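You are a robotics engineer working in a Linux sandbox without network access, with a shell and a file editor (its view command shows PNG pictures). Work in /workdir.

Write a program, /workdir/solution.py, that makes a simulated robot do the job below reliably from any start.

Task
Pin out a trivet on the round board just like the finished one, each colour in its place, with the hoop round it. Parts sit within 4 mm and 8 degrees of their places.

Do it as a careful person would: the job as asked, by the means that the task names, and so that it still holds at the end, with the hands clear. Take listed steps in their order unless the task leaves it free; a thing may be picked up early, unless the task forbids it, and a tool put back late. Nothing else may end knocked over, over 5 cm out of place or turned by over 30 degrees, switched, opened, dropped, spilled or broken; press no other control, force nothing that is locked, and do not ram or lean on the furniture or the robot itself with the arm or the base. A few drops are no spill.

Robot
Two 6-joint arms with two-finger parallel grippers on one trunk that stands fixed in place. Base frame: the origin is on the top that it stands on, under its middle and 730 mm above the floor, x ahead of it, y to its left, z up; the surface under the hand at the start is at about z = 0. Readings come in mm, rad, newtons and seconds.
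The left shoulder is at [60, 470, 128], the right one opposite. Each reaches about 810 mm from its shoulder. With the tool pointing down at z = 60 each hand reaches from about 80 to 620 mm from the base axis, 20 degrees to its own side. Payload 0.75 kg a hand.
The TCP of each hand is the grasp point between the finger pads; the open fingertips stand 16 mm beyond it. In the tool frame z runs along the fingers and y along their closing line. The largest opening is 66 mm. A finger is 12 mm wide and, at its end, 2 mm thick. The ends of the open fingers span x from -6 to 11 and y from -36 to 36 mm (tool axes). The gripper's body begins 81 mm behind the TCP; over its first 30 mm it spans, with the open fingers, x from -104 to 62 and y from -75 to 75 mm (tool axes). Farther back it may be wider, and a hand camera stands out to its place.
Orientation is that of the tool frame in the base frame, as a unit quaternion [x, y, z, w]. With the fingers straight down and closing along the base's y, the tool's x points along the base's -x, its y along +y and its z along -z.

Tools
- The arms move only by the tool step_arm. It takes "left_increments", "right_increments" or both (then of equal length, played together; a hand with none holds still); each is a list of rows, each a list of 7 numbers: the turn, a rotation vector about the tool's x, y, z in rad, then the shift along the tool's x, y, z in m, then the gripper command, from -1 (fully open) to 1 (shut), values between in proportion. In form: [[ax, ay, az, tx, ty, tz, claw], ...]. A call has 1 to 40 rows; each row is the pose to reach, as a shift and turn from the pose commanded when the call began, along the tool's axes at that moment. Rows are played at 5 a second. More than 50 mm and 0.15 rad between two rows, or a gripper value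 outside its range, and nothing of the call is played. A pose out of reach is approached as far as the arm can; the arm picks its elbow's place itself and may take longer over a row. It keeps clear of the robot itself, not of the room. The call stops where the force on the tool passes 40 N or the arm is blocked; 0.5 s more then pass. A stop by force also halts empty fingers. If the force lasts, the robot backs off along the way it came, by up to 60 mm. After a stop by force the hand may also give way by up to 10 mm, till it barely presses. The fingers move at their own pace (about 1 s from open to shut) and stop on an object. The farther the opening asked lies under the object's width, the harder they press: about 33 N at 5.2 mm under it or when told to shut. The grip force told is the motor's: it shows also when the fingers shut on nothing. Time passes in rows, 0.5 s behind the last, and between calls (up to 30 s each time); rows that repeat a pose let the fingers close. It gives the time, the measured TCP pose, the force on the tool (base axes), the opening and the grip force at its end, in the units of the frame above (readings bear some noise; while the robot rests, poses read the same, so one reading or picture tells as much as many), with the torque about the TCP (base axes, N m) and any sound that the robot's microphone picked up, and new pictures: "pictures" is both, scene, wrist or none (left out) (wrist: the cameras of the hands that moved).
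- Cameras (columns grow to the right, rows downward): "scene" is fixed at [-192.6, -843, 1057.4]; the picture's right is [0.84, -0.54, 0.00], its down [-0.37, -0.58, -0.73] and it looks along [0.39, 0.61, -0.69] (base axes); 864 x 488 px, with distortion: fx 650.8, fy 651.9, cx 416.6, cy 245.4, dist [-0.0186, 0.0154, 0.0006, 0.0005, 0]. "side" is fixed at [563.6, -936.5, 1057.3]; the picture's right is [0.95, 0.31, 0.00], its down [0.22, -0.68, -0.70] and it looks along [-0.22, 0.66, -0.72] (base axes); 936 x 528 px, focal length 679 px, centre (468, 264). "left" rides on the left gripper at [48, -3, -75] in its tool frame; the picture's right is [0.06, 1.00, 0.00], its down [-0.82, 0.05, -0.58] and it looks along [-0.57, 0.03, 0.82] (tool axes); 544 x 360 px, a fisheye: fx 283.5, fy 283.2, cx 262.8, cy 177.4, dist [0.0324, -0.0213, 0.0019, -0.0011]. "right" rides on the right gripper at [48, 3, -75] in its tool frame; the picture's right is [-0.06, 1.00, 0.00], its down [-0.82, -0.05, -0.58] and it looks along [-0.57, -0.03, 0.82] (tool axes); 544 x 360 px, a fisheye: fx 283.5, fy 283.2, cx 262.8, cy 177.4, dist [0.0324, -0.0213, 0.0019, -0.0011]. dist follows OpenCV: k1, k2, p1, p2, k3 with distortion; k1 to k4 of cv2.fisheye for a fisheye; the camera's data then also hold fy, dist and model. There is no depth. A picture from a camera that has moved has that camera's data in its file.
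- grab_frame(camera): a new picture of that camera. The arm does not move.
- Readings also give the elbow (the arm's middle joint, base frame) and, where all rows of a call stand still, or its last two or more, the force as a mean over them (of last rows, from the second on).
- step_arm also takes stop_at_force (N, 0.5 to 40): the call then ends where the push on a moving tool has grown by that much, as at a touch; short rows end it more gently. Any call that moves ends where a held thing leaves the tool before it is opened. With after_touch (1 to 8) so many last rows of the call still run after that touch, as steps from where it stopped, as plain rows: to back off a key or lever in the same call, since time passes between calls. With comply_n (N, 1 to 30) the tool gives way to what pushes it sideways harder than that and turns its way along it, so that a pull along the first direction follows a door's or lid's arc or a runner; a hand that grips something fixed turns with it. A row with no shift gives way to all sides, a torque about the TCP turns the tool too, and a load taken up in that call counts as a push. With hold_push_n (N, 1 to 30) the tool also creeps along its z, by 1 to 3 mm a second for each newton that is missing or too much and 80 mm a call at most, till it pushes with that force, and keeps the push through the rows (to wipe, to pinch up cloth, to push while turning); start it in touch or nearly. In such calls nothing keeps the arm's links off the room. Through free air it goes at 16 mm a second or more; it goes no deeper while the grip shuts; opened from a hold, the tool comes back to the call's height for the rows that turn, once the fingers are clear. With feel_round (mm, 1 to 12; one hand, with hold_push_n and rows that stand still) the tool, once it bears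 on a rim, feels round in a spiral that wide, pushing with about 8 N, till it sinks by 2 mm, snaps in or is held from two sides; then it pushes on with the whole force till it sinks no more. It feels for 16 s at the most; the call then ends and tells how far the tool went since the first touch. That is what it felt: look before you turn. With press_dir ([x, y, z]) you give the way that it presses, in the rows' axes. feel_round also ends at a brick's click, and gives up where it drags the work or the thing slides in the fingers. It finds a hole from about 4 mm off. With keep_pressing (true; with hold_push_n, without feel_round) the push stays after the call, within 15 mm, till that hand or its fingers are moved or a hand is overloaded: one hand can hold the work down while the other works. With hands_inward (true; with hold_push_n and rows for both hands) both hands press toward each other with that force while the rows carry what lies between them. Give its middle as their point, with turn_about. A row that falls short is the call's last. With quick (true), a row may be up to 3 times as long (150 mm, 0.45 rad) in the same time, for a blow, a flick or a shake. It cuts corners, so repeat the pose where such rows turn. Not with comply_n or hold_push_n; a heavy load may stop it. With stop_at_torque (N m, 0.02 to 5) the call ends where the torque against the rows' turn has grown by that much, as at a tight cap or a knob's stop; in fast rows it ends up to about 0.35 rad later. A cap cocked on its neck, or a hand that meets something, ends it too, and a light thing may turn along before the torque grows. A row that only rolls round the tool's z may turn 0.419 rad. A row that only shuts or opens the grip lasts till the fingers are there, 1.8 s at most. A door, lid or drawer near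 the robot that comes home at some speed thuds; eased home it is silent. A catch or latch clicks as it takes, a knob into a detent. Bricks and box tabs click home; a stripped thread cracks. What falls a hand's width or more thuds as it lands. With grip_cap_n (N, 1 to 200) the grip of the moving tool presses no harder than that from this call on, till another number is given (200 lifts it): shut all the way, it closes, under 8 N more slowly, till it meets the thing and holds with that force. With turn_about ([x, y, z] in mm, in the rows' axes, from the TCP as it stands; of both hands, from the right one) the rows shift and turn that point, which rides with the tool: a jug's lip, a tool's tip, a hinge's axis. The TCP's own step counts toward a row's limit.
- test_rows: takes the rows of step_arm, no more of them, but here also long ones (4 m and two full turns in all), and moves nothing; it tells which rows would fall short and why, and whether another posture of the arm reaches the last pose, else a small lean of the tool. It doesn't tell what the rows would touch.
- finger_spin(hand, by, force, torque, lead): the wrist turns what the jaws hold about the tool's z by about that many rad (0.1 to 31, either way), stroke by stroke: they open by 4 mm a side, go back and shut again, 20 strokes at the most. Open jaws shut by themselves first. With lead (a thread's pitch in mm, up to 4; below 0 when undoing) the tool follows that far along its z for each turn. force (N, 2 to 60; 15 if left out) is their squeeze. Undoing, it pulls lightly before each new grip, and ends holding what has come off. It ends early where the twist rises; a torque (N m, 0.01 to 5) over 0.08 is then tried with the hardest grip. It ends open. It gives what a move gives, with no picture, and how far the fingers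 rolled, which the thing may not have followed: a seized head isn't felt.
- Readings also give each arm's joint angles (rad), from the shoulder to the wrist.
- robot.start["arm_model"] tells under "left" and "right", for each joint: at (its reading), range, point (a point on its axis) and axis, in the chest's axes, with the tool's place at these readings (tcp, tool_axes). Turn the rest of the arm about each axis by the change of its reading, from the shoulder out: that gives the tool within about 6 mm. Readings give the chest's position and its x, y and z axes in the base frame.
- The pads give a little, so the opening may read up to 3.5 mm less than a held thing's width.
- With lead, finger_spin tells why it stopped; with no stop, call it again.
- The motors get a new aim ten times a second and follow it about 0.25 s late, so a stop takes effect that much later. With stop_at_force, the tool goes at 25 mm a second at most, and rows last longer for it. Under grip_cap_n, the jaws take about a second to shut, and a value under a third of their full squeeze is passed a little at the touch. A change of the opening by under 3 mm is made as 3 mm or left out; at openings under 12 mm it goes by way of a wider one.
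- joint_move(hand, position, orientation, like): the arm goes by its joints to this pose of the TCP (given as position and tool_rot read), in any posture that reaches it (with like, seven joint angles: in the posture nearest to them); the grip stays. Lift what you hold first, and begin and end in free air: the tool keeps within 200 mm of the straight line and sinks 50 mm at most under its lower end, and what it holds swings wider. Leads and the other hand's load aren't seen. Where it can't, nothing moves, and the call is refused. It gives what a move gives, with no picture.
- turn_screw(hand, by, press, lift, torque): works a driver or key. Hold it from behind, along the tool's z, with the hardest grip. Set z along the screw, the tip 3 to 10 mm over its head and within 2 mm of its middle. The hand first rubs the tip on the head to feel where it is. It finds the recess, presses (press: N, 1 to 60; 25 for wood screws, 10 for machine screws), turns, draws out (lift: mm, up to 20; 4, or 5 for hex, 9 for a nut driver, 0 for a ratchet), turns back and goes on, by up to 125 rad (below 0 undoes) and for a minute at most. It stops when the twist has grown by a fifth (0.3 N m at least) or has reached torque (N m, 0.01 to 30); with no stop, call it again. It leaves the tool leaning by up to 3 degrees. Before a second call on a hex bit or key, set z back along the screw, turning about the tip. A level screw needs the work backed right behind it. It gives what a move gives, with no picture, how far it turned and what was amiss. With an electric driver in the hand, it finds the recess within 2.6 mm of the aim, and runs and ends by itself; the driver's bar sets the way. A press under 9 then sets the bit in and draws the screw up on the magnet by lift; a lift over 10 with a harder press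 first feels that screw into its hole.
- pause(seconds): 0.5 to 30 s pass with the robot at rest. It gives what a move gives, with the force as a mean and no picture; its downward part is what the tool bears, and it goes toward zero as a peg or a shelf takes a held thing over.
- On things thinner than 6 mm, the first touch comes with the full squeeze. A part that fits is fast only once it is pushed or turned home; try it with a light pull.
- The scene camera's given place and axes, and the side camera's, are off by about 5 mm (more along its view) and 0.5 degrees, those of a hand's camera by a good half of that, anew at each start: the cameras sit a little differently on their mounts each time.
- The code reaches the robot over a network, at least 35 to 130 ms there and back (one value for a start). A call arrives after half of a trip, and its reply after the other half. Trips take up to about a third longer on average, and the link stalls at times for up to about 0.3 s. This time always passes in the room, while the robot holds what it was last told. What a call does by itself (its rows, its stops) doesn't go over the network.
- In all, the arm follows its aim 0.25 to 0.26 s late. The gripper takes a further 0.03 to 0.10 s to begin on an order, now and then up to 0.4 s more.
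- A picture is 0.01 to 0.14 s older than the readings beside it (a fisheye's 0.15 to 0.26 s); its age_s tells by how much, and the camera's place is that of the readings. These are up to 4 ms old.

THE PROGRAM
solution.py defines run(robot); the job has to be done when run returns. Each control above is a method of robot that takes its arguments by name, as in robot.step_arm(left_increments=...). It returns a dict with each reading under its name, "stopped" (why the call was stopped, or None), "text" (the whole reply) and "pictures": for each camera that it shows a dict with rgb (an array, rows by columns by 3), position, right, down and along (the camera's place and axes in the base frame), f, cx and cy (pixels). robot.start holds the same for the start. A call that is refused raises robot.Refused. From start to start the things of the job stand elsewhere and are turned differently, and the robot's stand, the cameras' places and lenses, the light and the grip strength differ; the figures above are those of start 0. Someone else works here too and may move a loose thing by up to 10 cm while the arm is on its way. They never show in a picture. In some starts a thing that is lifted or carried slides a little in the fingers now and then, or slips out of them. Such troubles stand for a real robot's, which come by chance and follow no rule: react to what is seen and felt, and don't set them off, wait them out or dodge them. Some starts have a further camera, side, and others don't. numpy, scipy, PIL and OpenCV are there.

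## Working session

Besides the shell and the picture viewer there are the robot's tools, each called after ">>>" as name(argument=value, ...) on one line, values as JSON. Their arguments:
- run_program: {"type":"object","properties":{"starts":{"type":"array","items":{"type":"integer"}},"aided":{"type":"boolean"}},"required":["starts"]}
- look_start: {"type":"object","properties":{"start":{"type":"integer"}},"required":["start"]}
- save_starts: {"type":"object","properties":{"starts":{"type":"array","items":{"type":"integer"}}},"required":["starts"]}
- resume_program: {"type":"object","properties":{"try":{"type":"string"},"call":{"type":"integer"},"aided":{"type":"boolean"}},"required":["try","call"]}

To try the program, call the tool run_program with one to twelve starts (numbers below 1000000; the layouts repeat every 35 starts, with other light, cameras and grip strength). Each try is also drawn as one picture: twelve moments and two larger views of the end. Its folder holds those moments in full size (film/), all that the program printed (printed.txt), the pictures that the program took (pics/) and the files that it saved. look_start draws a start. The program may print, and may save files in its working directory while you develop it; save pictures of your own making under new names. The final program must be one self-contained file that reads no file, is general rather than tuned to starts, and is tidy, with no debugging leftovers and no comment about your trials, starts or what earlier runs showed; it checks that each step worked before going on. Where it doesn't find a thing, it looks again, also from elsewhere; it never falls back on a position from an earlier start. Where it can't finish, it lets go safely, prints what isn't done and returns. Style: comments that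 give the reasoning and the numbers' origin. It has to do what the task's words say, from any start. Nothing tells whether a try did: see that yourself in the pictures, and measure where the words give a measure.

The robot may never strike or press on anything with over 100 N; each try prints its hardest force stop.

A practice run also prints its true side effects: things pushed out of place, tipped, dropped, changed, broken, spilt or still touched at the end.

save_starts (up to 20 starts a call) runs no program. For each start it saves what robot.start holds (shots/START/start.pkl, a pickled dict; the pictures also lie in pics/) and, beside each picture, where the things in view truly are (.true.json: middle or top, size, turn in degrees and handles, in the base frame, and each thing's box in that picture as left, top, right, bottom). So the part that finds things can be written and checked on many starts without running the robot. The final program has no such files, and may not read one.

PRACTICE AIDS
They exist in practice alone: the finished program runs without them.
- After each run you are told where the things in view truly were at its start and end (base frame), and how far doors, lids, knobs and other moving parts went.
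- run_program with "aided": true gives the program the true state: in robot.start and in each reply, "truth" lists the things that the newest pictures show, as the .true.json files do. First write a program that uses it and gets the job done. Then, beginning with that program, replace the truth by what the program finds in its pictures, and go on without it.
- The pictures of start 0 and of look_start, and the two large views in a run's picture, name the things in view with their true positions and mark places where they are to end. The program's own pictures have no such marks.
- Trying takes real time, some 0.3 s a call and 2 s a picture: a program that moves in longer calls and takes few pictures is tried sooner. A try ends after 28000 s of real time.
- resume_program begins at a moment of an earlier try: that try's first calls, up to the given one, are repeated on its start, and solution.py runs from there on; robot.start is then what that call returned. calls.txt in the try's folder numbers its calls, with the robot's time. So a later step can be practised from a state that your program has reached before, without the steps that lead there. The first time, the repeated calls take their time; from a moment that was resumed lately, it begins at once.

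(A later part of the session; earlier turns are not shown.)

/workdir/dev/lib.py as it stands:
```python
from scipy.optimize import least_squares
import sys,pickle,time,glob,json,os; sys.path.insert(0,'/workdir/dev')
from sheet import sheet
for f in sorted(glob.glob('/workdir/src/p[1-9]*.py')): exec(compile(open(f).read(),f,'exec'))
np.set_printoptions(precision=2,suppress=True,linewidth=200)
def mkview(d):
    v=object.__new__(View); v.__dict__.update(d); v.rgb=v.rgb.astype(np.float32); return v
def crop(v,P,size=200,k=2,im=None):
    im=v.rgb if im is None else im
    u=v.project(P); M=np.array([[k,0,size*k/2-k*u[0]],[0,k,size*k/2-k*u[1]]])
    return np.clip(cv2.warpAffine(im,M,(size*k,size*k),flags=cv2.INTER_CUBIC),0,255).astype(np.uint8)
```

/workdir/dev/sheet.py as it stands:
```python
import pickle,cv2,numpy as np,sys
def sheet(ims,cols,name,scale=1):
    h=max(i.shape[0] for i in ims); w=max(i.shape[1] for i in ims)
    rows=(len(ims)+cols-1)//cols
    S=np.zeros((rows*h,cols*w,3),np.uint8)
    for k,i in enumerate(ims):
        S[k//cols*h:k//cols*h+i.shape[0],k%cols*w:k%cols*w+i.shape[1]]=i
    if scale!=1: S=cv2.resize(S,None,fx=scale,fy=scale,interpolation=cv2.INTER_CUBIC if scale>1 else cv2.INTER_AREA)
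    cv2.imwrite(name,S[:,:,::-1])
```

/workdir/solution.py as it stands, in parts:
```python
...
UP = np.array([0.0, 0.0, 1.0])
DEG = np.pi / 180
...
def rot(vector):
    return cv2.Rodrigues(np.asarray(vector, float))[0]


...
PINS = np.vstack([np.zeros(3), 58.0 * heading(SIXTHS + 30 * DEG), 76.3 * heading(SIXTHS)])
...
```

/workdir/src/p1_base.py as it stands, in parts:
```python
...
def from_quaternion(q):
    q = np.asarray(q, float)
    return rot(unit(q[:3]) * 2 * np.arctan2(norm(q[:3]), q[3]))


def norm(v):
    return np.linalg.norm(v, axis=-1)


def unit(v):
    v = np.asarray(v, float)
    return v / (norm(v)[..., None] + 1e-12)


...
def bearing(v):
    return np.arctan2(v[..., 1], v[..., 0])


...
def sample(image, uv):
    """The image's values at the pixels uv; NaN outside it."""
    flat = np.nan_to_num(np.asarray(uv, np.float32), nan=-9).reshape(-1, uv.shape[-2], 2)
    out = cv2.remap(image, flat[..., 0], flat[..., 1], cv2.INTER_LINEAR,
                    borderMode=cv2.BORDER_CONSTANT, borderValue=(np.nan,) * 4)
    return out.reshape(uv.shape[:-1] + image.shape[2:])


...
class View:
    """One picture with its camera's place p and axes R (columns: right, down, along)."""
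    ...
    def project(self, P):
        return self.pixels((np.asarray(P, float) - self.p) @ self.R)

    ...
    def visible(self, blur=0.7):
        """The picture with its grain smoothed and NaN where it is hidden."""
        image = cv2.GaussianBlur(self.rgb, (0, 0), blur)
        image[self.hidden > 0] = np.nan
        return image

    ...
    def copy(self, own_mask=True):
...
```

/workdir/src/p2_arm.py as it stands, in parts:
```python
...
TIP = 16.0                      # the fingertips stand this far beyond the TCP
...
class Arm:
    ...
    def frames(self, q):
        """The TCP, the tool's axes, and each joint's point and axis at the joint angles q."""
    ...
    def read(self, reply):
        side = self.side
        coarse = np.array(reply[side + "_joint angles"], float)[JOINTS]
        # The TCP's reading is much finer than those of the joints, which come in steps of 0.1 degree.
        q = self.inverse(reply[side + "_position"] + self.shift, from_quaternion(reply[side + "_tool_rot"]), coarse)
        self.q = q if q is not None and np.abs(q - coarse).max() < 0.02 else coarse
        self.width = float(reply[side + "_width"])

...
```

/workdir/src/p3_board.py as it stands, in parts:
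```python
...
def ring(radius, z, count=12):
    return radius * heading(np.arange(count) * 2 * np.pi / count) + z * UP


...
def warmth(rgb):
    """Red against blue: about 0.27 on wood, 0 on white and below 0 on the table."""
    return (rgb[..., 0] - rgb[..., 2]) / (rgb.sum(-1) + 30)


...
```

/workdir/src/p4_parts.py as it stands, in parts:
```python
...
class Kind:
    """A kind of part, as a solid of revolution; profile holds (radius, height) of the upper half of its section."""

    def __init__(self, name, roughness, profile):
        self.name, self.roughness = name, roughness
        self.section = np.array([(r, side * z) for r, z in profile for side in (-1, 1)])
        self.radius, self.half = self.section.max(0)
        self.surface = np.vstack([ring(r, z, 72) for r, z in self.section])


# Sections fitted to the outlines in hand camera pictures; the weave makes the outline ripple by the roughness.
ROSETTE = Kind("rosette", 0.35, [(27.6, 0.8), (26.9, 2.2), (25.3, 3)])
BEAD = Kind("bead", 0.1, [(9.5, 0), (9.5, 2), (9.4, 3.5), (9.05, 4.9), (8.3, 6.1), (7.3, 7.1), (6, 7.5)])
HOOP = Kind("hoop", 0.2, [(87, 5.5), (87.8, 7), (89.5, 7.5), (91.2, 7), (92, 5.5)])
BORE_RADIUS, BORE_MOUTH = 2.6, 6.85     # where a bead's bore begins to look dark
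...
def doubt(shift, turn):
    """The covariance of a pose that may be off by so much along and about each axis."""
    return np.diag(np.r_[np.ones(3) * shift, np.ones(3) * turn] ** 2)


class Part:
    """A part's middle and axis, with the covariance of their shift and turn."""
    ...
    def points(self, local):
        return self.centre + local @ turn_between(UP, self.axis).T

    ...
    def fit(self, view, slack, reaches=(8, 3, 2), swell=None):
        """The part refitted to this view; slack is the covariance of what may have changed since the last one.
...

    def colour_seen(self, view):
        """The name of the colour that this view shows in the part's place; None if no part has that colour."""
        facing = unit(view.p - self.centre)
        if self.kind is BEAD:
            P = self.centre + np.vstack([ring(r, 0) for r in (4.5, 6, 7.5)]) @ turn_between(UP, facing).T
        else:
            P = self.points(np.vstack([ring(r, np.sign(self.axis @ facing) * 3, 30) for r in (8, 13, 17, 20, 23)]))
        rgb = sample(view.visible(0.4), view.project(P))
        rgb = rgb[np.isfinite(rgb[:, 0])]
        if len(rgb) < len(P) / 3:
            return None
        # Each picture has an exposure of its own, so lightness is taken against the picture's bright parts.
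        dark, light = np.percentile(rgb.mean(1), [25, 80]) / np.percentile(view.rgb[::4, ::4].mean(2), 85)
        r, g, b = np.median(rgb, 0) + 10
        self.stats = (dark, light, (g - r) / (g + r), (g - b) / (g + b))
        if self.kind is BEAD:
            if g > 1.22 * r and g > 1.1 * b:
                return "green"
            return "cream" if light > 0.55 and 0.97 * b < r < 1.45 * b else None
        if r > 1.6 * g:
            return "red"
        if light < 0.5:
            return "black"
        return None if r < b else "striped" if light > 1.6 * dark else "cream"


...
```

View /workdir/dev/a.png

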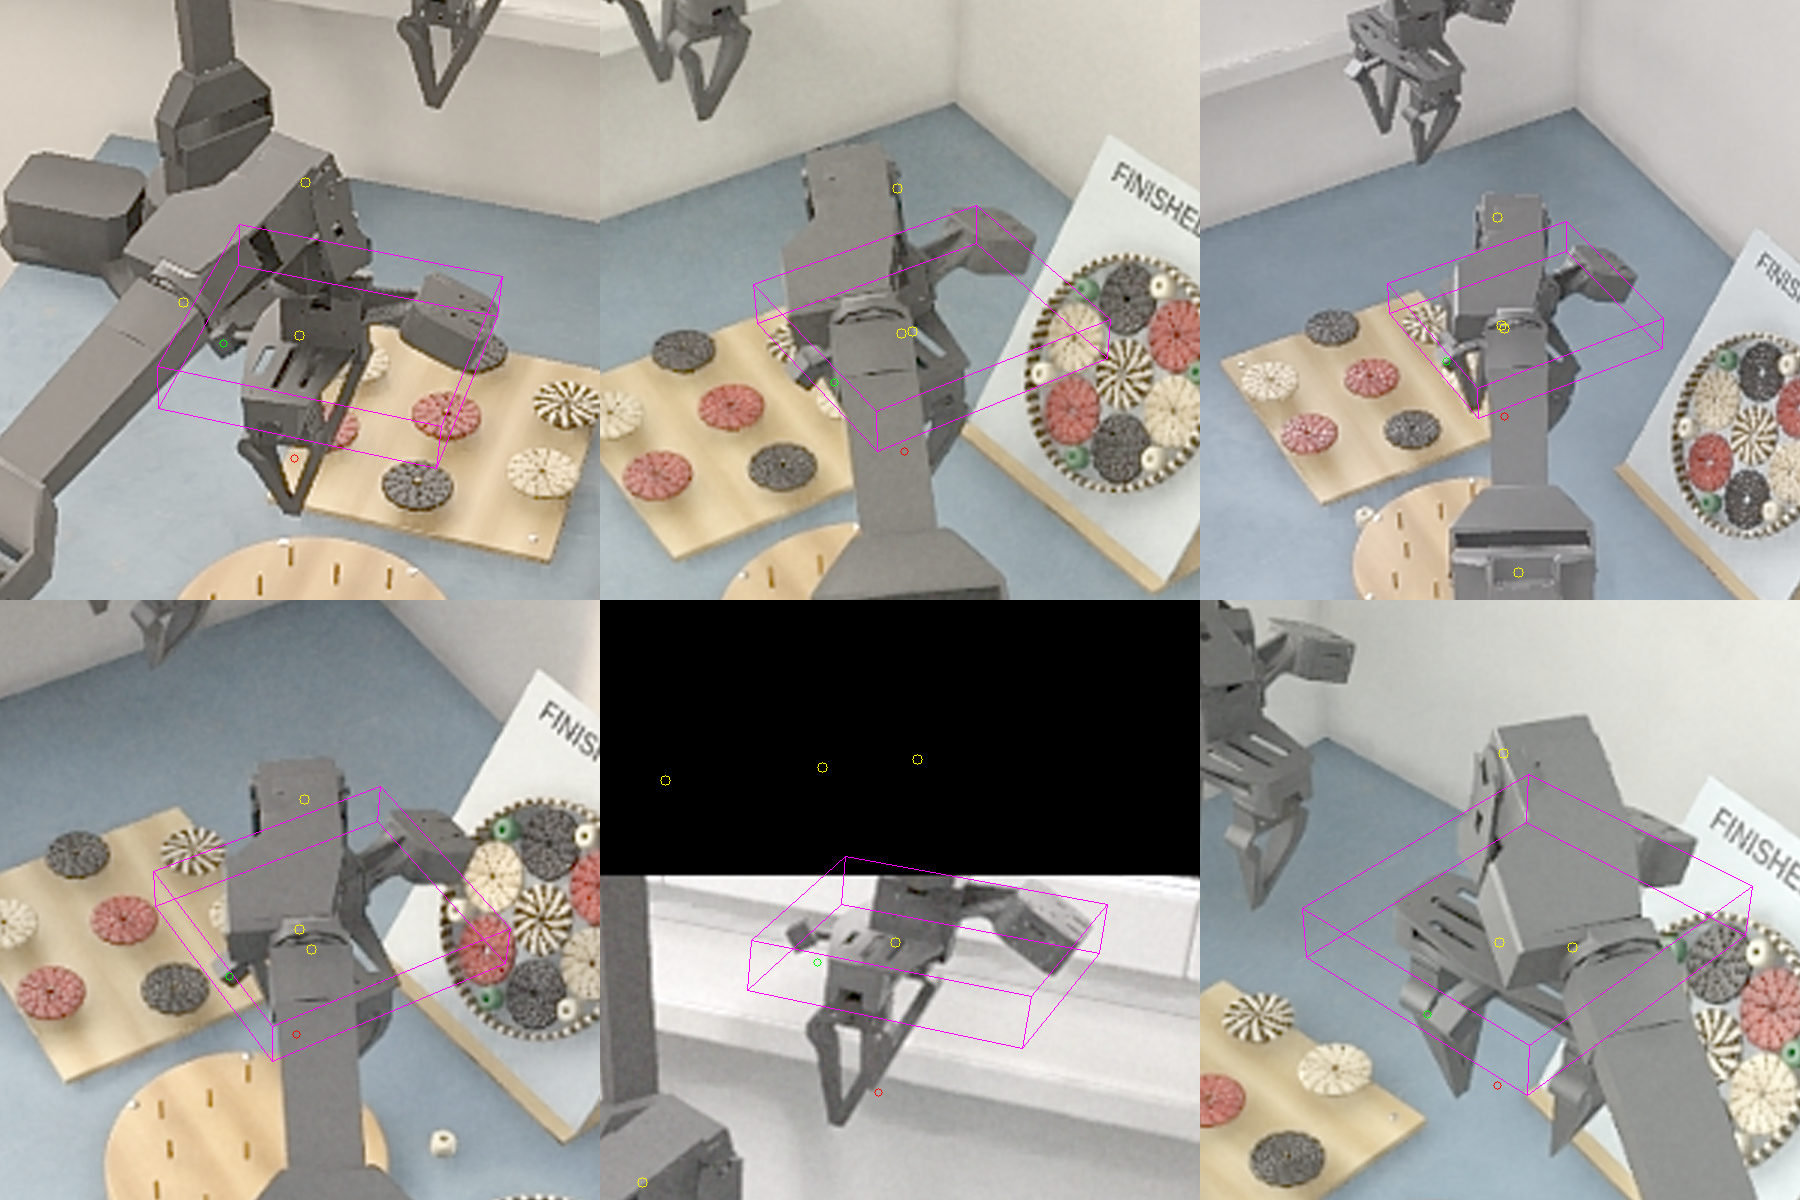

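View /workdir/dev/b.png

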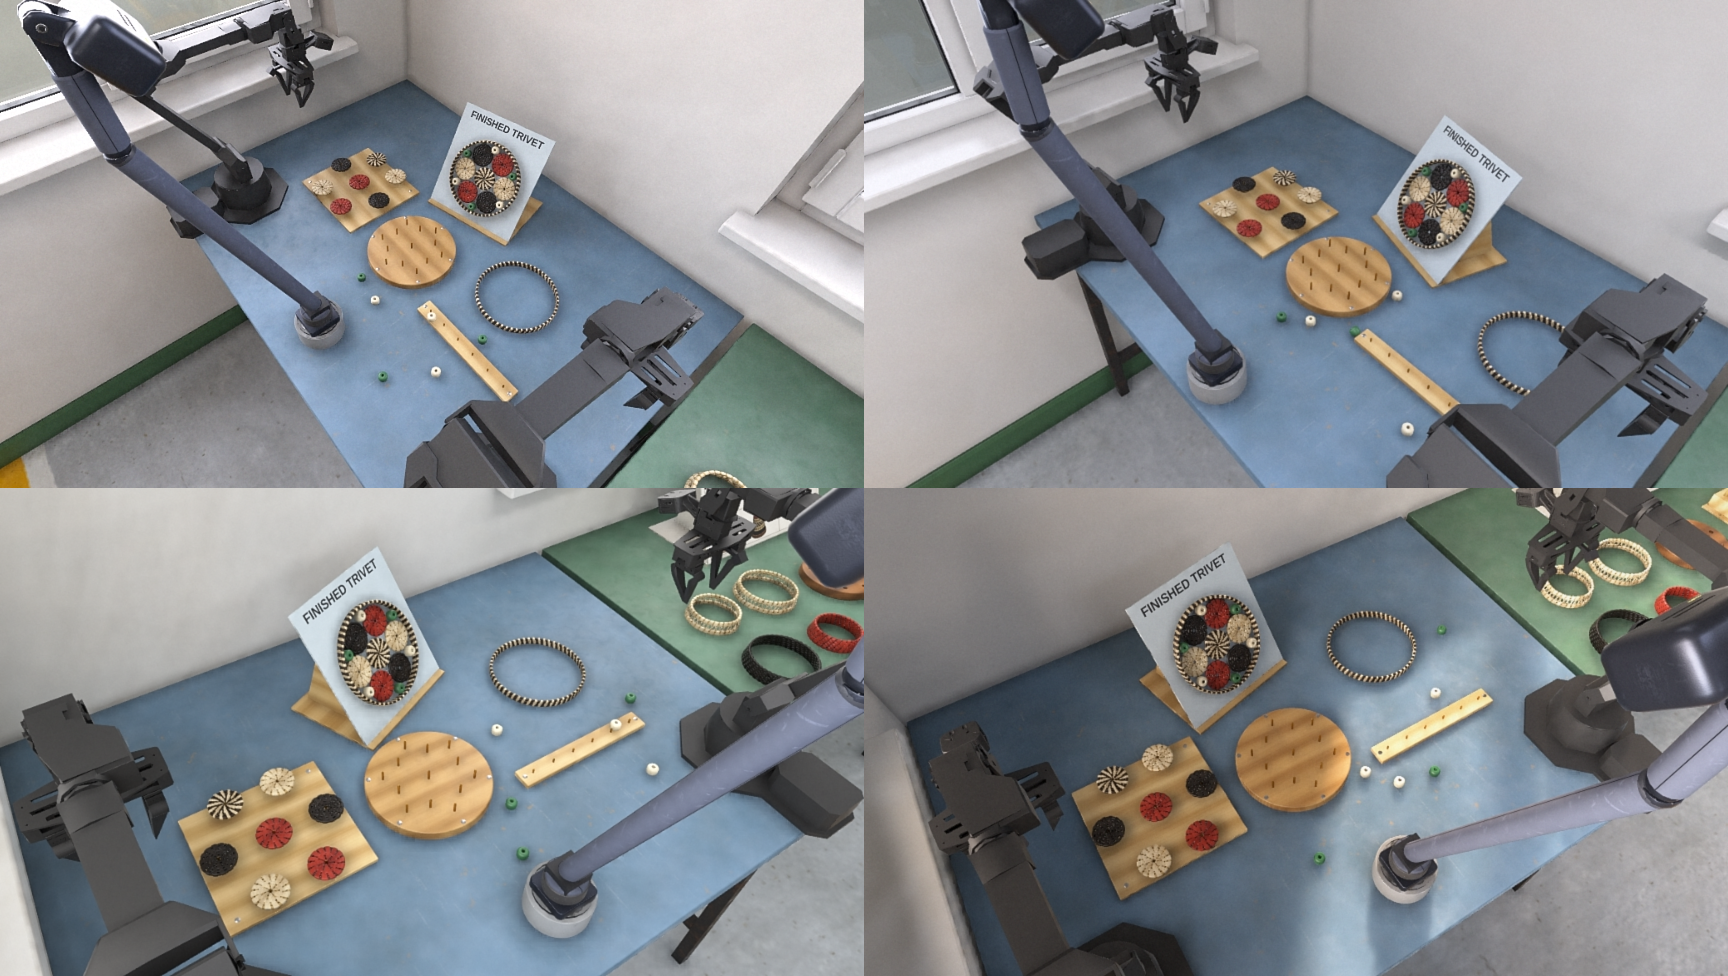

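```bash
cd /workdir; python - <<'E'
s=open('src/p4_parts.py').read()
s=s.replace('''    def colour_seen(self, view):''','''    def study(self, views):
        """The pose that suits all these views best; it is tried upright first, then tilted every way."""
        tilts = {BEAD: (35, 65, 90), ROSETTE: (18, 36, 55), HOOP: (7, 14)}[self.kind]
        axes = [self.axis] + [UP * np.cos(tilt * DEG) + way for tilt in tilts for way in ring(np.sin(tilt * DEG), 0, 8)]
        best = None
        for axis in axes:
            part, matches = Part(self.kind, self.colour, self.centre, axis, doubt([4, 4, 8], tilts[0] * DEG / 2)), []
            for view in views:
                part = part.fit(view, doubt(0.7, 0.005), (18, 7, 3, 2))
                matches.append(part.match)
            part.match = np.mean(matches) / 2 + min(matches) / 2
            if best is None or part.match > best.match + 0.02:
                best = part
            if best.match > self.kind.sure:
                break
        return best

    def told(self, rows, values, sigmas):
        """The part, given that these rows of its pose (shift, then turn) have to change by values, give or take."""
        gain = self.covariance[:, rows] @ np.linalg.inv(self.covariance[np.ix_(rows, rows)] + np.diag(np.square(sigmas)))
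        step = gain @ values
        part = Part(self.kind, self.colour, self.centre + step[:3], rot(step[3:]) @ self.axis,
                    self.covariance - gain @ self.covariance[rows])
        part.match = self.match
        return part

    def colour_seen(self, view):''')
s=s.replace('''        facing = unit(view.p - self.centre)
        if self.kind is BEAD:
            P =''','''        facing = unit(view.p - self.centre)
        if self.kind is HOOP:
            return "striped"
        if self.kind is BEAD:
            P =''')
s=s.replace('''    def __init__(self, name, roughness, profile):
        self.name, self.roughness = name, roughness
''','''    def __init__(self, name, roughness, sure, profile):
        self.name, self.roughness, self.sure = name, roughness, sure
''').replace('Kind("rosette", 0.35,','Kind("rosette", 0.35, 0.72,').replace('Kind("bead", 0.1,','Kind("bead", 0.1, 0.85,').replace('Kind("hoop", 0.2,','Kind("hoop", 0.2, 0.7,')
s+='''

def stripes(view):
    """1 where light and dark lie close together, as on the hoop, and 0 on even ground."""
    light, window = np.log(cv2.GaussianBlur(view.rgb.sum(2), (0, 0), 0.6) + 60), np.ones((5, 5), np.uint8)
    image = np.clip((cv2.dilate(light, window) - cv2.erode(light, window) - 0.15) / 0.55, 0, 1)
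    image[view.hidden > 0] = np.nan
    return image


def spot_hoop(view, height):
    """(score, part) for the best ring of stripes that has the hoop's size and even ground round it."""
    cell = 3.0
    x, y = np.meshgrid(np.arange(-90, 740, cell), np.arange(-600, 600, cell), indexing="ij")
    grid = np.dstack([x, y, np.full(x.shape, height)])
    busy = sample(stripes(view), view.project(grid))
    shown = (np.isfinite(busy) & (unit(grid - view.p)[..., 2] < -0.45)).astype(np.float32)
    r = np.hypot(*np.meshgrid(*[np.arange(-40, 41) * cell] * 2))

    def mean_on(radius):
        band = (np.abs(r - radius) < cell).astype(np.float32)
        total, share = (cv2.filter2D(image, -1, band / band.sum(), borderType=cv2.BORDER_CONSTANT)
                        for image in (np.nan_to_num(busy) * shown, shown))
        return total / np.maximum(share, 0.6)

    score = mean_on(HOOP.radius - 2.5) - mean_on(HOOP.radius + 16)
    best = np.unravel_index(score.argmax(), score.shape)
    return [(float(score[best]), Part(HOOP, None, grid[best], UP, doubt([3, 3, 8], 0.03)))] if score[best] > 0.35 else []
'''
open('src/p4_parts.py','w').write(s)
E
cat > src/p5_room.py <<'E'
# ---------------------------------------------------------------- the finished trivet on its stand

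# The stand's make, measured in hand camera pictures: the card's lean and the height of the trivet's middle.
CARD_LEAN, SAMPLE_HEIGHT = 57.7 * DEG, 106.0
# The stand's side view as (distance behind the trivet's middle, height); it is 240 mm wide.
STAND_SIDE, STAND_HALF_WIDTH = np.array([[-68, 0], [-68, 14], [66, 228], [88, 230], [120, 10], [120, 0]]), 121.0
KINDS = [ROSETTE] * 7 + [BEAD] * 6      # what goes on each pin


class Stand:
    """The middle of the finished trivet, the way its card leans away, and how far off that place may be."""

    def __init__(self, middle, yaw, margin):
        self.middle, self.yaw, self.margin = middle, yaw, margin
        # The card's axes answer to the board's: up the card is away from the robot, as a worker would compare them.
        self.R = rot([0, 0, yaw]) @ rot([0, -CARD_LEAN, 0])

    def outline(self):
        side = np.array([[x, 0, z] for x, z in STAND_SIDE])
        local = np.vstack([side + [0, y, 0] for y in np.linspace(-STAND_HALF_WIDTH, STAND_HALF_WIDTH, 7)])
        return self.middle * [1, 1, 0] + local @ rot([0, 0, self.yaw]).T

    def pattern(self, view):
        """The colour on each pin, None where it does not show."""
        return [Part(kind, None, self.middle + self.R @ (pin + UP * (kind.half - HOOP.half)), self.R[:, 2]).colour_seen(view)
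                for kind, pin in zip(KINDS, PINS)]


def find_stand(view, margin):
    """The stand, known by a leaning ring of stripes on a plain card with red inside it; None if it does not show."""
    busy, rgb = stripes(view), view.visible()
    red = np.clip((rgb[..., 0] - rgb[..., 1]) / (rgb[..., 0] + rgb[..., 1] + 20) / 0.1 - 1.5, 0, 1)
    x, y = np.meshgrid(np.arange(150, 740, 6.0), np.arange(-500, 500, 6.0))
    middles = np.column_stack([x.ravel(), y.ravel(), np.full(x.size, SAMPLE_HEIGHT)])[:, None]
    best_score, best = 0.55, None
    for yaw in np.arange(-48, 49, 6) * DEG:
        R = Stand(None, yaw, 0).R
        likely = middles[np.nan_to_num(sample(red, view.project(middles + PINS[1:7] @ R.T))).sum(1) > 0.9][:30000]
        if len(likely):
            on, off = (np.nan_to_num(sample(busy, view.project(likely + ring(r, z, 24) @ R.T)), nan=0.3).mean(1)
                       for r, z in ((HOOP.radius - 2.5, 3), (HOOP.radius + 13, -HOOP.half)))
            if (on - off).max() > best_score:
                best_score, best = (on - off).max(), Stand(likely[(on - off).argmax(), 0], yaw, margin)
    if best is None:
        return None
    hoop = Part(HOOP, None, best.middle, best.R[:, 2], doubt([5, 5, margin / 4], [0.01, 0.01, 0.07]))
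    hoop = hoop.fit(view, doubt(0, 0), (8, 4, 2))
    return Stand(hoop.centre, bearing(-hoop.axis), margin) if hoop.match > 0.4 else None


# ---------------------------------------------------------------- keeping clear

def block(low, high, step):
    axes = [np.linspace(a, b, int(np.ceil((b - a) / step)) + 1) for a, b in zip(low, high)]
    return np.stack(np.meshgrid(*axes), -1).reshape(-1, 3)


# The hand in tool axes, within the stated bounds and as the fixed cameras show it: rail, bracket, camera, wrist.
HAND = np.vstack([block((-24, -76, -111), (24, 76, -78), 16), block((-106, -26, -140), (-24, 26, -81), 16),
                  block((24, -16, -111), (64, 16, -68), 16), block((-35, -35, -235), (35, 35, -111), 24)])


def hand_points(opening):
    knuckle = block((-22, opening / 2, -78), (22, opening / 2 + 36, -34), 15)
    return np.vstack([HAND, knuckle, knuckle * [1, -1, 1]])


def finger_points(shut, opening):
    """All that the two fingers fill between these two openings, in tool axes; they are wedges."""
    up, x, y = block((0, 0, 0), (1, 1, 1), 0.125).T
    up = up ** 1.5
    finger = np.column_stack([-1.6 - 18 * up + x * (9.8 + 28 * up),
                              shut / 2 + y * ((opening - shut) / 2 + 2.2 + 22 * up), TIP - 50 * up])
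    return np.vstack([finger, finger * [1, -1, 1]])


class Heights:
    """How high things reach over each spot of the table."""
    CELL, CORNER, SHAPE = 2.0, np.array([-260.0, -720.0]), (540, 720)

    def __init__(self, top=None):
        # The table counts as 1 mm lower than it is: the soft arm may brush it with its fingertips.
        self.top = np.full(self.SHAPE, -1, np.float32) if top is None else top.copy()
        self.widened = {}

    @classmethod
    def places(cls):
        return np.moveaxis(np.indices(cls.SHAPE), 0, -1) * cls.CELL + cls.CORNER

    def cells(self, P):
        index = np.clip(((P[..., :2] - self.CORNER) / self.CELL).round().astype(int), 0, np.array(self.SHAPE) - 1)
        return index[..., 0], index[..., 1]

    def post(self, centre, radius, top):
        near = block(centre * [1, 1, 0] - [radius, radius, 0], centre * [1, 1, 0] + [radius, radius, 0], self.CELL / 2)
        cells = self.cells(near[norm((near - centre)[:, :2]) <= radius])
        self.top[cells] = np.maximum(self.top[cells], top)

    def add_part(self, part):
        shares = [1] if part.kind is HOOP else np.linspace(0, 1, int(part.kind.radius))
        P = part.points(np.vstack([ring(r * share, z, int(4 * r)) for r, z in part.kind.section for share in shares]))
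        np.maximum.at(self.top, self.cells(P), P[:, 2] + 0.5)

    def add_stand(self, stand):
        x, y = np.moveaxis((self.places() - stand.middle[:2]) @ rot([0, 0, stand.yaw])[:2, :2], -1, 0)
        x = x - np.clip(x - STAND_SIDE[2, 0], -stand.margin, stand.margin)
        top = np.interp(x, *STAND_SIDE[1:-1].T, left=-1, right=-1)
        self.top = np.maximum(self.top, np.where(np.abs(y) < STAND_HALF_WIDTH + stand.margin, top, -1).astype(np.float32))

    def gap(self, P, margin):
        """The least height of these points above anything that comes within margin of them sideways."""
        if margin not in self.widened:
            size = 2 * int(round(margin / self.CELL)) + 1
            self.widened[margin] = cv2.dilate(self.top, cv2.getStructuringElement(cv2.MORPH_ELLIPSE, (size, size)))
        return (P[..., 2] - self.widened[margin][self.cells(P)]).min()


def forearm_points(arm, q):
    """The underside of the forearm, which is about 70 mm thick."""
    elbow, _, wrist = arm.frames(q)[2][2:5]
    across = unit(np.cross(wrist - elbow, UP))
    return np.vstack([np.linspace(elbow, wrist, 14) + across * y - 35 * UP for y in (-35, 0, 35)])
E
cat > dev/g2.py <<'E'
exec(open('dev/lib.py').read())
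O=pickle.load(open('dev/O.pkl','rb'))
for k,o in O.items():
    b=o['board']; tb=np.array([round((b[0][0]-280)/50)*50+280,40,18.]); x=[x for x in o['T0'] if 'finished' in x['name']][0]
    yaw=x['yaw']*DEG+np.pi/2; m=np.array(x['centre'])*[1,1,0]+rot([0,0,yaw])@[-26,0,106]; mw=b[0]+rot([0,0,b[1]])@(m-tb)
    log,notes=pickle.load(open(f'runs/008_{k}/log.pkl','rb'))
    v=View([l[2]['pictures']['scene'] for l in log if l[0]=='grab_frame' and 'scene' in l[2]['pictures']][0]); t=time.time(); s=find_stand(v,30); print(k,'scene',s and (s.middle-m,round((s.yaw-yaw)/DEG),''.join((c or '?')[0] for c in s.pattern(v))),time.time()-t)
    for v in o['V']:
        if v['tag'] in('stand','survey'):
            c=mkview(v['view']); s=find_stand(c,8); h=spot_hoop(c,8); vis=np.isfinite(sample(c.visible()[...,0],c.project(Stand(mw,yaw,0).R.dot(ring(90,0,24).T).T+mw))).mean()
            if s or vis>.8: print('  ',v['tag'],f'{vis:.1f}',s and (s.middle-mw,round((s.yaw-yaw-b[1])/DEG),''.join((c or '?')[0] for c in s.pattern(c))))
            if h: p=h[0][1].fit(c,doubt(0,0)); print('       hoop',f'{h[0][0]:.2f} {p.match:.2f} {p.seen:.2f}',p.centre)
E
python dev/g2.py; python - <<'E'
exec(open('dev/lib.py').read())
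P=[]
for s in range(35):
    st=pickle.load(open(f'shots/{s}/start.pkl','rb')); P.append(np.r_[st['left_position'],st['right_position'],from_quaternion(st['left_tool_rot'])[2,2],from_quaternion(st['right_tool_rot'])[2,2]])
print(np.min(P,0),np.max(P,0))
E
```

```text
start109 scene (array([-22.18,  -7.54,  15.2 ]), 4, 'sbcrbcrcgcgcg') 0.25009751319885254
       hoop 0.99 0.92 0.87 [ 377.37 -206.55    7.98]
   survey 0.9 (array([-2.41, -3.73,  1.88]), -1, 'sbcrbcrcgcgcg')
       hoop 0.98 0.90 0.91 [ 376.14 -208.07    8.23]
       hoop 0.99 0.87 0.65 [ 375.31 -206.94    4.86]
       hoop 0.66 0.88 0.39 [ 375.17 -207.32    4.11]
   survey 1.0 (array([ 3.16,  2.27, -2.56]), 2, 'cbcrbcrcgcgcg')
       hoop 0.96 0.92 0.68 [ 377.78 -207.31    7.1 ]
       hoop 0.89 0.91 1.00 [ 378.45 -205.15    7.7 ]
   survey 0.8 (array([ 0.84, -0.17,  0.44]), 0, 'cbcrbcrcgcgcg')
       hoop 0.95 0.86 0.61 [ 377.75 -206.94    7.26]
   survey 1.0 (array([ -7.04, -10.18,   0.38]), 1, 's?crbcrcgcgcg')
       hoop 0.93 0.80 0.80 [ 376.32 -207.13    7.14]
       hoop 0.98 0.90 0.80 [ 377.78 -206.46    7.38]
   stand 1.0 (array([-0.66, -0.32,  0.04]), -1, 'sbcrbcrcgcgcg')
       hoop 0.47 0.39 1.00 [564.11  74.03   0.29]
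       hoop 0.88 0.92 1.00 [ 377.18 -207.2     8.14]
   survey 1.0 (array([-4.53, -2.61,  2.08]), -8, 'sbcrbsrcgcgcc')
       hoop 0.37 0.31 1.00 [550.22  10.21   9.94]
   survey 1.0 (array([-13.62,   6.29,   8.49]), -5, 'sbcrbcrcgcgcg')
       hoop 0.52 0.90 1.00 [ 378.29 -210.11    4.23]
       hoop 0.53 0.78 0.28 [  61.95 -446.7     8.92]
       hoop 0.37 0.22 0.67 [367.17 345.86   0.12]
   survey 1.0 (array([-0.15,  4.15,  1.63]), -3, 'sbcrbcrccc?cg')
       hoop 0.65 0.90 1.00 [ 378.5  -208.61    7.59]
   stand 1.0 (array([-2.2 ,  1.68,  1.48]), 0, 'sbcrbcrcgcgcg')
       hoop 0.99 0.92 0.69 [ 377.62 -206.02    6.45]
   stand 1.0 (array([-0.14,  4.93, -0.25]), -4, 'sbcrbcrcgc?cg')
       hoop 0.84 0.90 1.00 [ 378.68 -207.66    6.2 ]
start17 scene (array([  3.65, -16.43,  10.38]), 5, 'sbcrbcrcgc?cc') 0.26218438148498535
       hoop 0.93 0.90 0.63 [ 459.1  -324.41    4.68]
   survey 1.0 (array([-2.26, -2.33,  1.3 ]), 0, 'cbcrbcrcgcgcg')
       hoop 0.96 0.90 0.82 [ 457.44 -325.19    7.85]
       hoop 0.98 0.89 0.82 [ 456.39 -325.6     7.69]
       hoop 0.84 0.92 0.56 [ 457.53 -324.73    4.25]
   survey 1.0 (array([ -5.92, -10.61,   3.92]), 4, 'cbcrscrcgcgcc')
       hoop 0.63 0.94 0.41 [ 458.47 -324.38    5.31]
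       hoop 0.54 0.81 0.29 [ 60.5  441.13  12.36]
       hoop 0.41 0.89 0.30 [ 453.37 -324.55    9.08]
   survey 1.0 (array([1.6 , 1.81, 0.15]), 0, 'cbcrccrcgcgcg')
       hoop 0.62 0.80 0.50 [ 457.44 -323.94    7.25]
       hoop 0.53 0.90 0.33 [ 456.44 -323.23    8.58]
   stand 1.0 (array([-0.28, -1.21,  0.3 ]), -1, 'sbcrbcrcgcgcg')
       hoop 0.75 0.90 0.43 [ 459.9  -327.84    4.74]
   stand 1.0 (array([-1.05, -7.73, -0.04]), 4, 'sbcrbcrcgcg?c')
       hoop 0.42 0.36 1.00 [617.37  29.11   5.91]
       hoop 0.55 0.90 1.00 [ 458.63 -326.39    6.6 ]
   survey 1.0 (array([ 0.77,  0.64, -1.46]), 1, 'sbcrbcrcgcgcg')
       hoop 0.46 0.37 1.00 [597.11 -37.48  11.19]
   survey 1.0 (array([ 3.17, -1.83, -2.11]), 0, 'sbcrbcrcgcgcg')
       hoop 0.56 0.89 1.00 [ 459.78 -327.77    4.01]
       hoop 0.53 0.73 0.28 [  61.75 -449.63    7.45]
   survey 0.6 (array([-10.24,  10.92,  -0.25]), -2, 'sb?rbcrc??ccg')
   survey 1.0 (array([-5.12,  6.48, -1.95]), -2, 'sbcrbcrc?cccg')
   stand 1.0 (array([-1.05,  2.05,  0.4 ]), 0, 'sbcrbcrcgcgcg')
       hoop 0.94 0.88 1.00 [ 458.3  -323.15    6.08]
   stand 1.0 (array([ 2.98, 12.74,  4.05]), -35, 'sbssbsr??c??c')
       hoop 0.83 0.88 0.88 [ 460.19 -324.13    4.74]
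start20 scene (array([-8.38, 15.14, 10.4 ]), -4, 'sbcrbcrccc?cg') 0.23649001121520996
       hoop 1.00 0.89 0.60 [ 396.35 -291.61    8.4 ]
   survey 0.9 (array([-0.71, -1.72,  0.49]), -1, 'sbcrbcrcgcgcg')
       hoop 0.98 0.90 0.72 [ 396.62 -292.38    6.89]
       hoop 0.98 0.89 0.65 [ 395.66 -292.27    7.92]
       hoop 0.86 0.91 0.53 [ 394.96 -292.21    7.62]
   survey 1.0 (array([ 4.46,  3.14, -4.05]), 2, 'cbcrbcrcgcgcg')
       hoop 0.93 0.92 0.75 [ 397.39 -291.96    6.64]
       hoop 0.92 0.90 0.62 [ 397.13 -291.25    8.2 ]
   survey 0.7 (array([ 0.57, -0.67, -0.5 ]), -1, 'cbcrbcrcgcgc?')
       hoop 0.96 0.84 0.56 [ 397.27 -292.12    6.39]
   survey 1.0 (array([-5.21, -6.38, -1.6 ]), 0, 'sbcrbcrcgcccg')
       hoop 0.68 0.81 0.43 [ 396.25 -292.07    7.1 ]
       hoop 0.74 0.89 0.44 [ 398.77 -291.85    6.4 ]
   stand 1.0 (array([-0.48, -1.24,  0.08]), 0, 'sbcrbcrcgcgcg')
       hoop 0.69 0.87 0.40 [ 401.33 -296.76    1.97]
   stand 1.0 (array([-0.56, -1.15,  0.21]), 0, 'sbcrbcrcgcgcg')
       hoop 0.41 0.31 1.00 [654.77  44.3   11.93]
       hoop 0.52 0.87 1.00 [ 398.01 -294.26    5.84]
   survey 1.0 (array([ 3.  , -4.35, -5.56]), 0, 'cbcrbcrcgcgc?')
   survey 1.0 (array([-8.26, 14.  ,  5.21]), -4, 'cscrbcrcccccg')
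       hoop 0.38 0.37 0.30 [ 12.56 -84.46   8.2 ]
       hoop 0.47 0.85 0.25 [  52.36 -443.94    8.7 ]
   survey 1.0 (array([-0.18, -3.98,  3.86]), 3, 'cccrbcrcccgcc')
   stand 1.0 (array([-2.97,  2.49,  3.  ]), -2, 'sbcrbcrcgcgcg')
       hoop 0.79 0.89 1.00 [ 397.81 -293.65    7.1 ]
   stand 1.0 (array([-3.15, -4.84,  5.03]), -6, 'cbcrbsrcgcgcc')
       hoop 0.56 0.88 1.00 [ 398.32 -294.26    6.32]
start7 scene (array([7.02, 4.16, 3.5 ]), -1, 'sbcrbcrcgcgcg') 0.22538042068481445
       hoop 0.99 0.90 0.80 [ 429.12 -251.98    8.43]
   survey 1.0 (array([-1.17, -2.61, -0.71]), 0, 'sbcrbcrcgcgcg')
       hoop 0.99 0.82 0.95 [ 427.96 -253.33    7.5 ]
       hoop 0.98 0.79 0.66 [ 426.18 -253.03    4.88]
       hoop 0.39 0.89 0.25 [ 425.16 -251.72    4.74]
   survey 1.0 (array([-6.05, -8.14,  5.69]), -1, 'cbcrbcrcgcgcg')
       hoop 0.93 0.90 0.53 [ 428.62 -251.73    6.81]
       hoop 0.90 0.86 0.66 [ 430.17 -249.74    8.45]
   survey 1.0 None
       hoop 0.60 0.84 0.42 [ 425.83 -251.97    9.68]
   survey 1.0 (array([-4.99, -1.45,  1.13]), 8, 'cbsrbcrcccgcg')
       hoop 0.96 0.77 0.71 [ 428.11 -252.11    6.86]
       hoop 0.95 0.86 0.63 [ 430.74 -250.9     6.65]
   stand 1.0 (array([  1.5 , -12.02,   2.42]), 35, 'sbsbssr?c????')
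       hoop 0.44 0.42 1.00 [575.09  75.37   8.73]
       hoop 0.44 0.94 1.00 [ 429.03 -253.02    7.36]
   survey 1.0 (array([ 0.08, -0.28,  0.42]), 0, 'cbcrbcrcgcgcg')
   survey 1.0 (array([-7.76,  1.03,  7.21]), -6, 'cbcrbcrcgcgcc')
       hoop 0.46 0.93 0.31 [  63.74 -446.63    9.29]
   survey 1.0 None
   stand 1.0 (array([0.42, 0.47, 0.17]), 0, 'sbcrbcrcgcgcg')
       hoop 0.74 0.92 1.00 [ 430.51 -251.97    6.44]
   stand 1.0 (array([ 1.42, -0.08,  0.24]), 0, 'sbcrbcrcgcgcg')
       hoop 0.50 0.92 1.00 [ 431.85 -254.42    6.13]
[ 252.8  210.4  223.8  283.3 -470.5  203.1   -1.    -1. ] [406.  483.4 348.9 395.7   4.8 274.   -1.   -1. ]
```

```bash
cd /workdir; python - <<'E'
s=open('src/p5_room.py').read()
a=s.index("def find_stand"); b=s.index("# ---------------------------------------------------------------- keeping clear")
s=s[:a]+'''def find_stand(view, margin):
    """The stand as this view shows it; None if it does not show."""
    rgb = view.visible()
    r, g, b = np.moveaxis(np.log(rgb + 20), -1, 0)
    image = np.clip(np.dstack([stripes(view), (r - g - 0.3) / 0.2, (g - np.maximum(r, b) - 0.05) / 0.15,
                               (warmth(rgb) - 0.05) / 0.1]), 0, 1)
    along = np.linspace(-1, 1, 12)[:, None] * [0, 112, 0]

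    def shown(poses, local, channel):
        """The channel's mean over the last axis of points given in the card's axes, for poses (x, y, z, yaw)."""
        c, s = np.cos(poses[:, 3:]), np.sin(poses[:, 3:])
        x, y, z = (local.reshape(-1, 3) @ rot([0, -CARD_LEAN, 0]).T).T
        P = poses[:, None, :3] + np.stack([c * x - s * y, s * x + c * y, 0 * c + z], -1)
        values = np.nan_to_num(sample(image[..., channel], view.project(P)), nan=0.2)
        return values.reshape(-1, *local.shape[:-1]).mean(-1)

    def score(poses):
        """A ring of stripes on a plain card, red rosettes and green beads inside it, and a wooden lip below."""
        hoop = shown(poses, ring(89.5, 3, 24), 0) - shown(poses, ring(105, -7.5, 24), 0)
        red = np.sort(shown(poses, PINS[1:7, None] + ring(22, -2, 8), 1), 1)[:, -2:].mean(1)
        green = np.sort(shown(poses, PINS[7:, None] + ring(5, 3, 4), 2), 1)[:, -3:].mean(1)
        lip = shown(poses, along + [-115, 0, -1], 3) - shown(poses, along + [-104, 0, -7.5], 3)
        return hoop + 0.5 * (red + green + lip) - 0.1 * ((poses[:, 2] - SAMPLE_HEIGHT) / margin * 2) ** 2

    grid = block((150, -500, -48), (740, 500, 48), 8)
    poses = np.column_stack([grid[:, :2], np.full(len(grid), SAMPLE_HEIGHT), grid[:, 2] * DEG])
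    poses = np.vstack([some[shown(some, PINS[1:7], 1) > 0.25] for some in np.array_split(poses, 8)])[:30000]
    if len(poses) == 0:
        return None
    best = poses[score(poses).argmax()]
    for step in (4, 4, 3, 2, 2, 1, 1):
        poses = best + step * np.array(list(itertools.product((-1, 0, 1), repeat=4))) * [1, 1, 1, DEG]
        best = poses[score(poses).argmax()]
    stand = Stand(best[:3], best[3], margin); stand.score = score(best[None])[0]
    return stand if stand.score > 1.2 else None


'''+s[b:]
open('src/p5_room.py','w').write(s)
s=open('src/p4_parts.py').read().replace("light > 1.6 * dark","light > 1.45 * dark"); open('src/p4_parts.py','w').write(s)
s=open('dev/g2.py').read()
s=s.replace("            if h:","            if 0:").replace("h=spot_hoop(c,8);","").replace("(s.middle-m,","(f'{s.score:.2f}',s.middle-m,").replace("(s.middle-mw,","(f'{s.score:.2f}',s.middle-mw,")
open('dev/g2.py','w').write(s)
E
sed -i 's/stand.score > 1.2/stand.score > .5/' src/p5_room.py; python dev/g2.py | sed 's/array//g'
```

```text
start109 scene ('2.36', ([-14.76,   2.41,   4.  ]), 1, 'sbcrbcrcgcgcg') 0.1562049388885498
   survey 0.2 ('0.73', ([-5.13, -2.9 ,  0.  ]), -1, '??c??????c???')
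   survey 0.9 ('2.04', ([-3.15, -2.9 ,  1.  ]), 0, 'sbcrbcrcgcgcg')
   survey 0.3 ('0.91', ([-2.15, -5.9 ,  0.  ]), 1, '???rb?????gc?')
   survey 1.0 ('2.14', ([-3.18, -2.9 ,  1.  ]), 2, 'cbcrbcrcgcgcg')
   survey 0.8 ('1.60', ([-6.13, -6.9 ,  0.  ]), 2, 'cbcrbcrc?cgcg')
   survey 1.0 ('1.88', ([-9.13, -7.9 ,  1.  ]), 4, 's?crbcrcccgcg')
   stand 1.0 ('2.36', ([-2.15, -1.9 ,  0.  ]), 2, 'sbcrbcrcgcgcg')
   survey 1.0 ('2.00', ([-3.15,  2.1 ,  1.  ]), 0, 'sbcrbcrcgcgcg')
   survey 1.0 ('2.00', ([-4.15,  2.1 ,  1.  ]), 0, 'sbcrbcrcgcgcg')
   survey 0.2 ('0.90', ([-2.15,  2.1 ,  0.  ]), 4, '???r??????g??')
   survey 0.5 ('1.35', ([-1.15, -0.9 ,  0.  ]), 1, 's??rbcr???gcg')
   survey 1.0 ('1.83', ([-4.15,  1.1 ,  0.  ]), 1, 'sbcrbcrcgcgcg')
   stand 1.0 ('2.29', ([-3.15,  1.1 ,  0.  ]), -1, 'sbcrbcrcgcgcg')
   stand 1.0 ('1.95', ([-2.18, -0.9 ,  1.  ]), -2, 'sbcrbcrcgcgcg')
start17 scene ('2.24', ([ 7.49, -7.6 ,  5.  ]), 1, 'sbcrbcrcgcgcg') 0.1212301254272461
   survey 1.0 ('2.10', ([-2.22, -1.63,  0.  ]), 0, 'sbcrbcrcgcgcg')
   survey 0.2 ('0.77', ([ 0.78, -0.63,  0.  ]), -1, '????s????????')
   survey 1.0 ('1.99', ([-1.22, -0.63,  0.  ]), 0, 'cbcrbcrcgcgcg')
   survey 0.5 ('1.17', ([-7.2 , -6.63, -1.  ]), 0, 'cbcrb???ccgc?')
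   survey 1.0 ('1.90', ([-3.22, -2.63, -1.  ]), 0, 'cbcrccrcgcgcc')
   survey 0.0 ('0.52', ([-229.44,  199.37,    0.  ]), -22, 'cc?rcs??cc???')
   stand 1.0 ('2.40', ([-1.22, -0.63,  0.  ]), 2, 'sbcrbcrcgcgcg')
   stand 1.0 ('2.06', ([-2.22, -2.63,  0.  ]), 2, 'sbcrbcrcgcgcg')
   survey 1.0 ('2.48', ([-3.22,  3.37,  0.  ]), -1, 'sbcrbcrcgcgcg')
   survey 1.0 ('2.41', ([-3.22,  2.37,  0.  ]), -1, 'sbcrbcrcgcgcg')
   survey 0.6 ('1.58', ([-12.2 ,   8.37,   2.  ]), -2, 'sb?rbcrc??gcg')
   survey 1.0 ('2.31', ([-11.2 ,   9.37,   2.  ]), -2, 'sbcrbcrcgcgcg')
   stand 1.0 ('2.49', ([-1.22,  3.37,  0.  ]), -1, 'sbcrbcrcgcgcg')
   stand 1.0 ('2.48', ([-1.22,  4.37,  0.  ]), -2, 'sbcrbcrcgcgcg')
start20 scene ('2.32', ([ 0.37,  3.99, -1.  ]), -2, 'sbcrbcrcgcgcg') 0.10904526710510254
   survey 0.2 ('0.51', ([-288.01,  157.6 ,    0.  ]), -65, 'rccr??r??????')
   survey 0.9 ('2.22', ([-0.99, -3.4 ,  0.  ]), 2, 'sbcrbcrcgcgcg')
   survey 0.4 ('1.22', ([-2.99, -2.4 ,  0.  ]), 1, '??crb????cgc?')
   survey 1.0 ('2.43', ([-1.96, -1.4 ,  0.  ]), 1, 'sbcrbcrcgcgcg')
   survey 0.7 ('1.80', ([-4.96, -3.4 ,  0.  ]), 4, 'sbcrbcrcccgc?')
   survey 1.0 ('2.44', ([-6.96, -7.4 ,  1.  ]), 2, 'sbcrbcrcgcgcg')
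   stand 1.0 ('2.48', ([ 0.01, -3.4 , -1.  ]), 1, 'sbcrbcrcgcgcg')
   stand 1.0 ('2.49', ([-1.99, -1.4 ,  0.  ]), 0, 'sbcrbcrcgcgcg')
   survey 1.0 ('1.81', ([ 0.01, -0.4 , -1.  ]), 1, 'cbcrbcrcgcgc?')
   survey 1.0 ('1.74', ([-0.99, -0.4 ,  0.  ]), 2, 'cbcrbcrcccgc?')
   survey 0.8 ('1.48', ([-3.99,  2.6 ,  0.  ]), 2, 'cccrbcr?c??c?')
   survey 1.0 ('1.67', ([-4.99,  2.6 ,  1.  ]), 2, 'cccrbcrcccgc?')
   stand 1.0 ('2.23', ([-0.99, -3.4 ,  1.  ]), -1, 'sbcrbcrcgcgcg')
   stand 1.0 ('1.91', ([-0.99, -1.4 ,  0.  ]), 1, 'sbcrbcrcgcgcg')
start7 scene ('2.46', ([7.87, 1.73, 1.  ]), -1, 'sbcrbcrcgcgcg') 0.1199498176574707
   survey 0.3 ('0.83', ([-0.87, -2.52,  0.  ]), 2, '??cr?????c???')
   survey 1.0 ('2.27', ([-2.87, -3.52,  0.  ]), 3, 'sbcrbcrc?cgcg')
   survey 0.2 ('0.52', ([-1.87, -3.52,  0.  ]), -35, '????b??????g?')
   survey 1.0 ('2.31', ([-2.87, -2.52,  1.  ]), 2, 'cbcrbcrc?cgcg')
   survey 1.0 ('2.00', ([-5.87, -6.52,  1.  ]), 2, 'cbcrbcrc?cgcg')
   survey 1.0 ('2.05', ([-7.87, -9.52,  1.  ]), 4, 'sbcrbcrcccgc?')
   stand 1.0 ('2.44', ([ 1.13, -0.52,  0.  ]), 2, 'sbcrbcrcgcgcg')
   survey 1.0 ('2.18', ([-1.87, -0.52,  1.  ]), -1, 'sbcrbcrcgcgcg')
   survey 1.0 ('2.06', ([ 0.13, -2.52,  1.  ]), -1, 'cbcrbcrcgcgcg')
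   survey 0.2 ('0.61', ([2.13, 7.48, 0.  ]), 19, '???r??????g??')
   survey 0.5 ('1.22', ([-1.87,  0.48,  0.  ]), 0, 'c??rbcr???gcg')
   survey 1.0 ('2.00', ([-0.87,  0.48,  1.  ]), 0, 'sbcrbcrcgcgcg')
   stand 1.0 ('2.46', ([ 1.13, -1.52, -1.  ]), -2, 'sbcrbcrcgcgcg')
   stand 1.0 ('2.10', ([ 0.13, -1.52,  0.  ]), 0, 'sbcrbcrcgcgcg')
```

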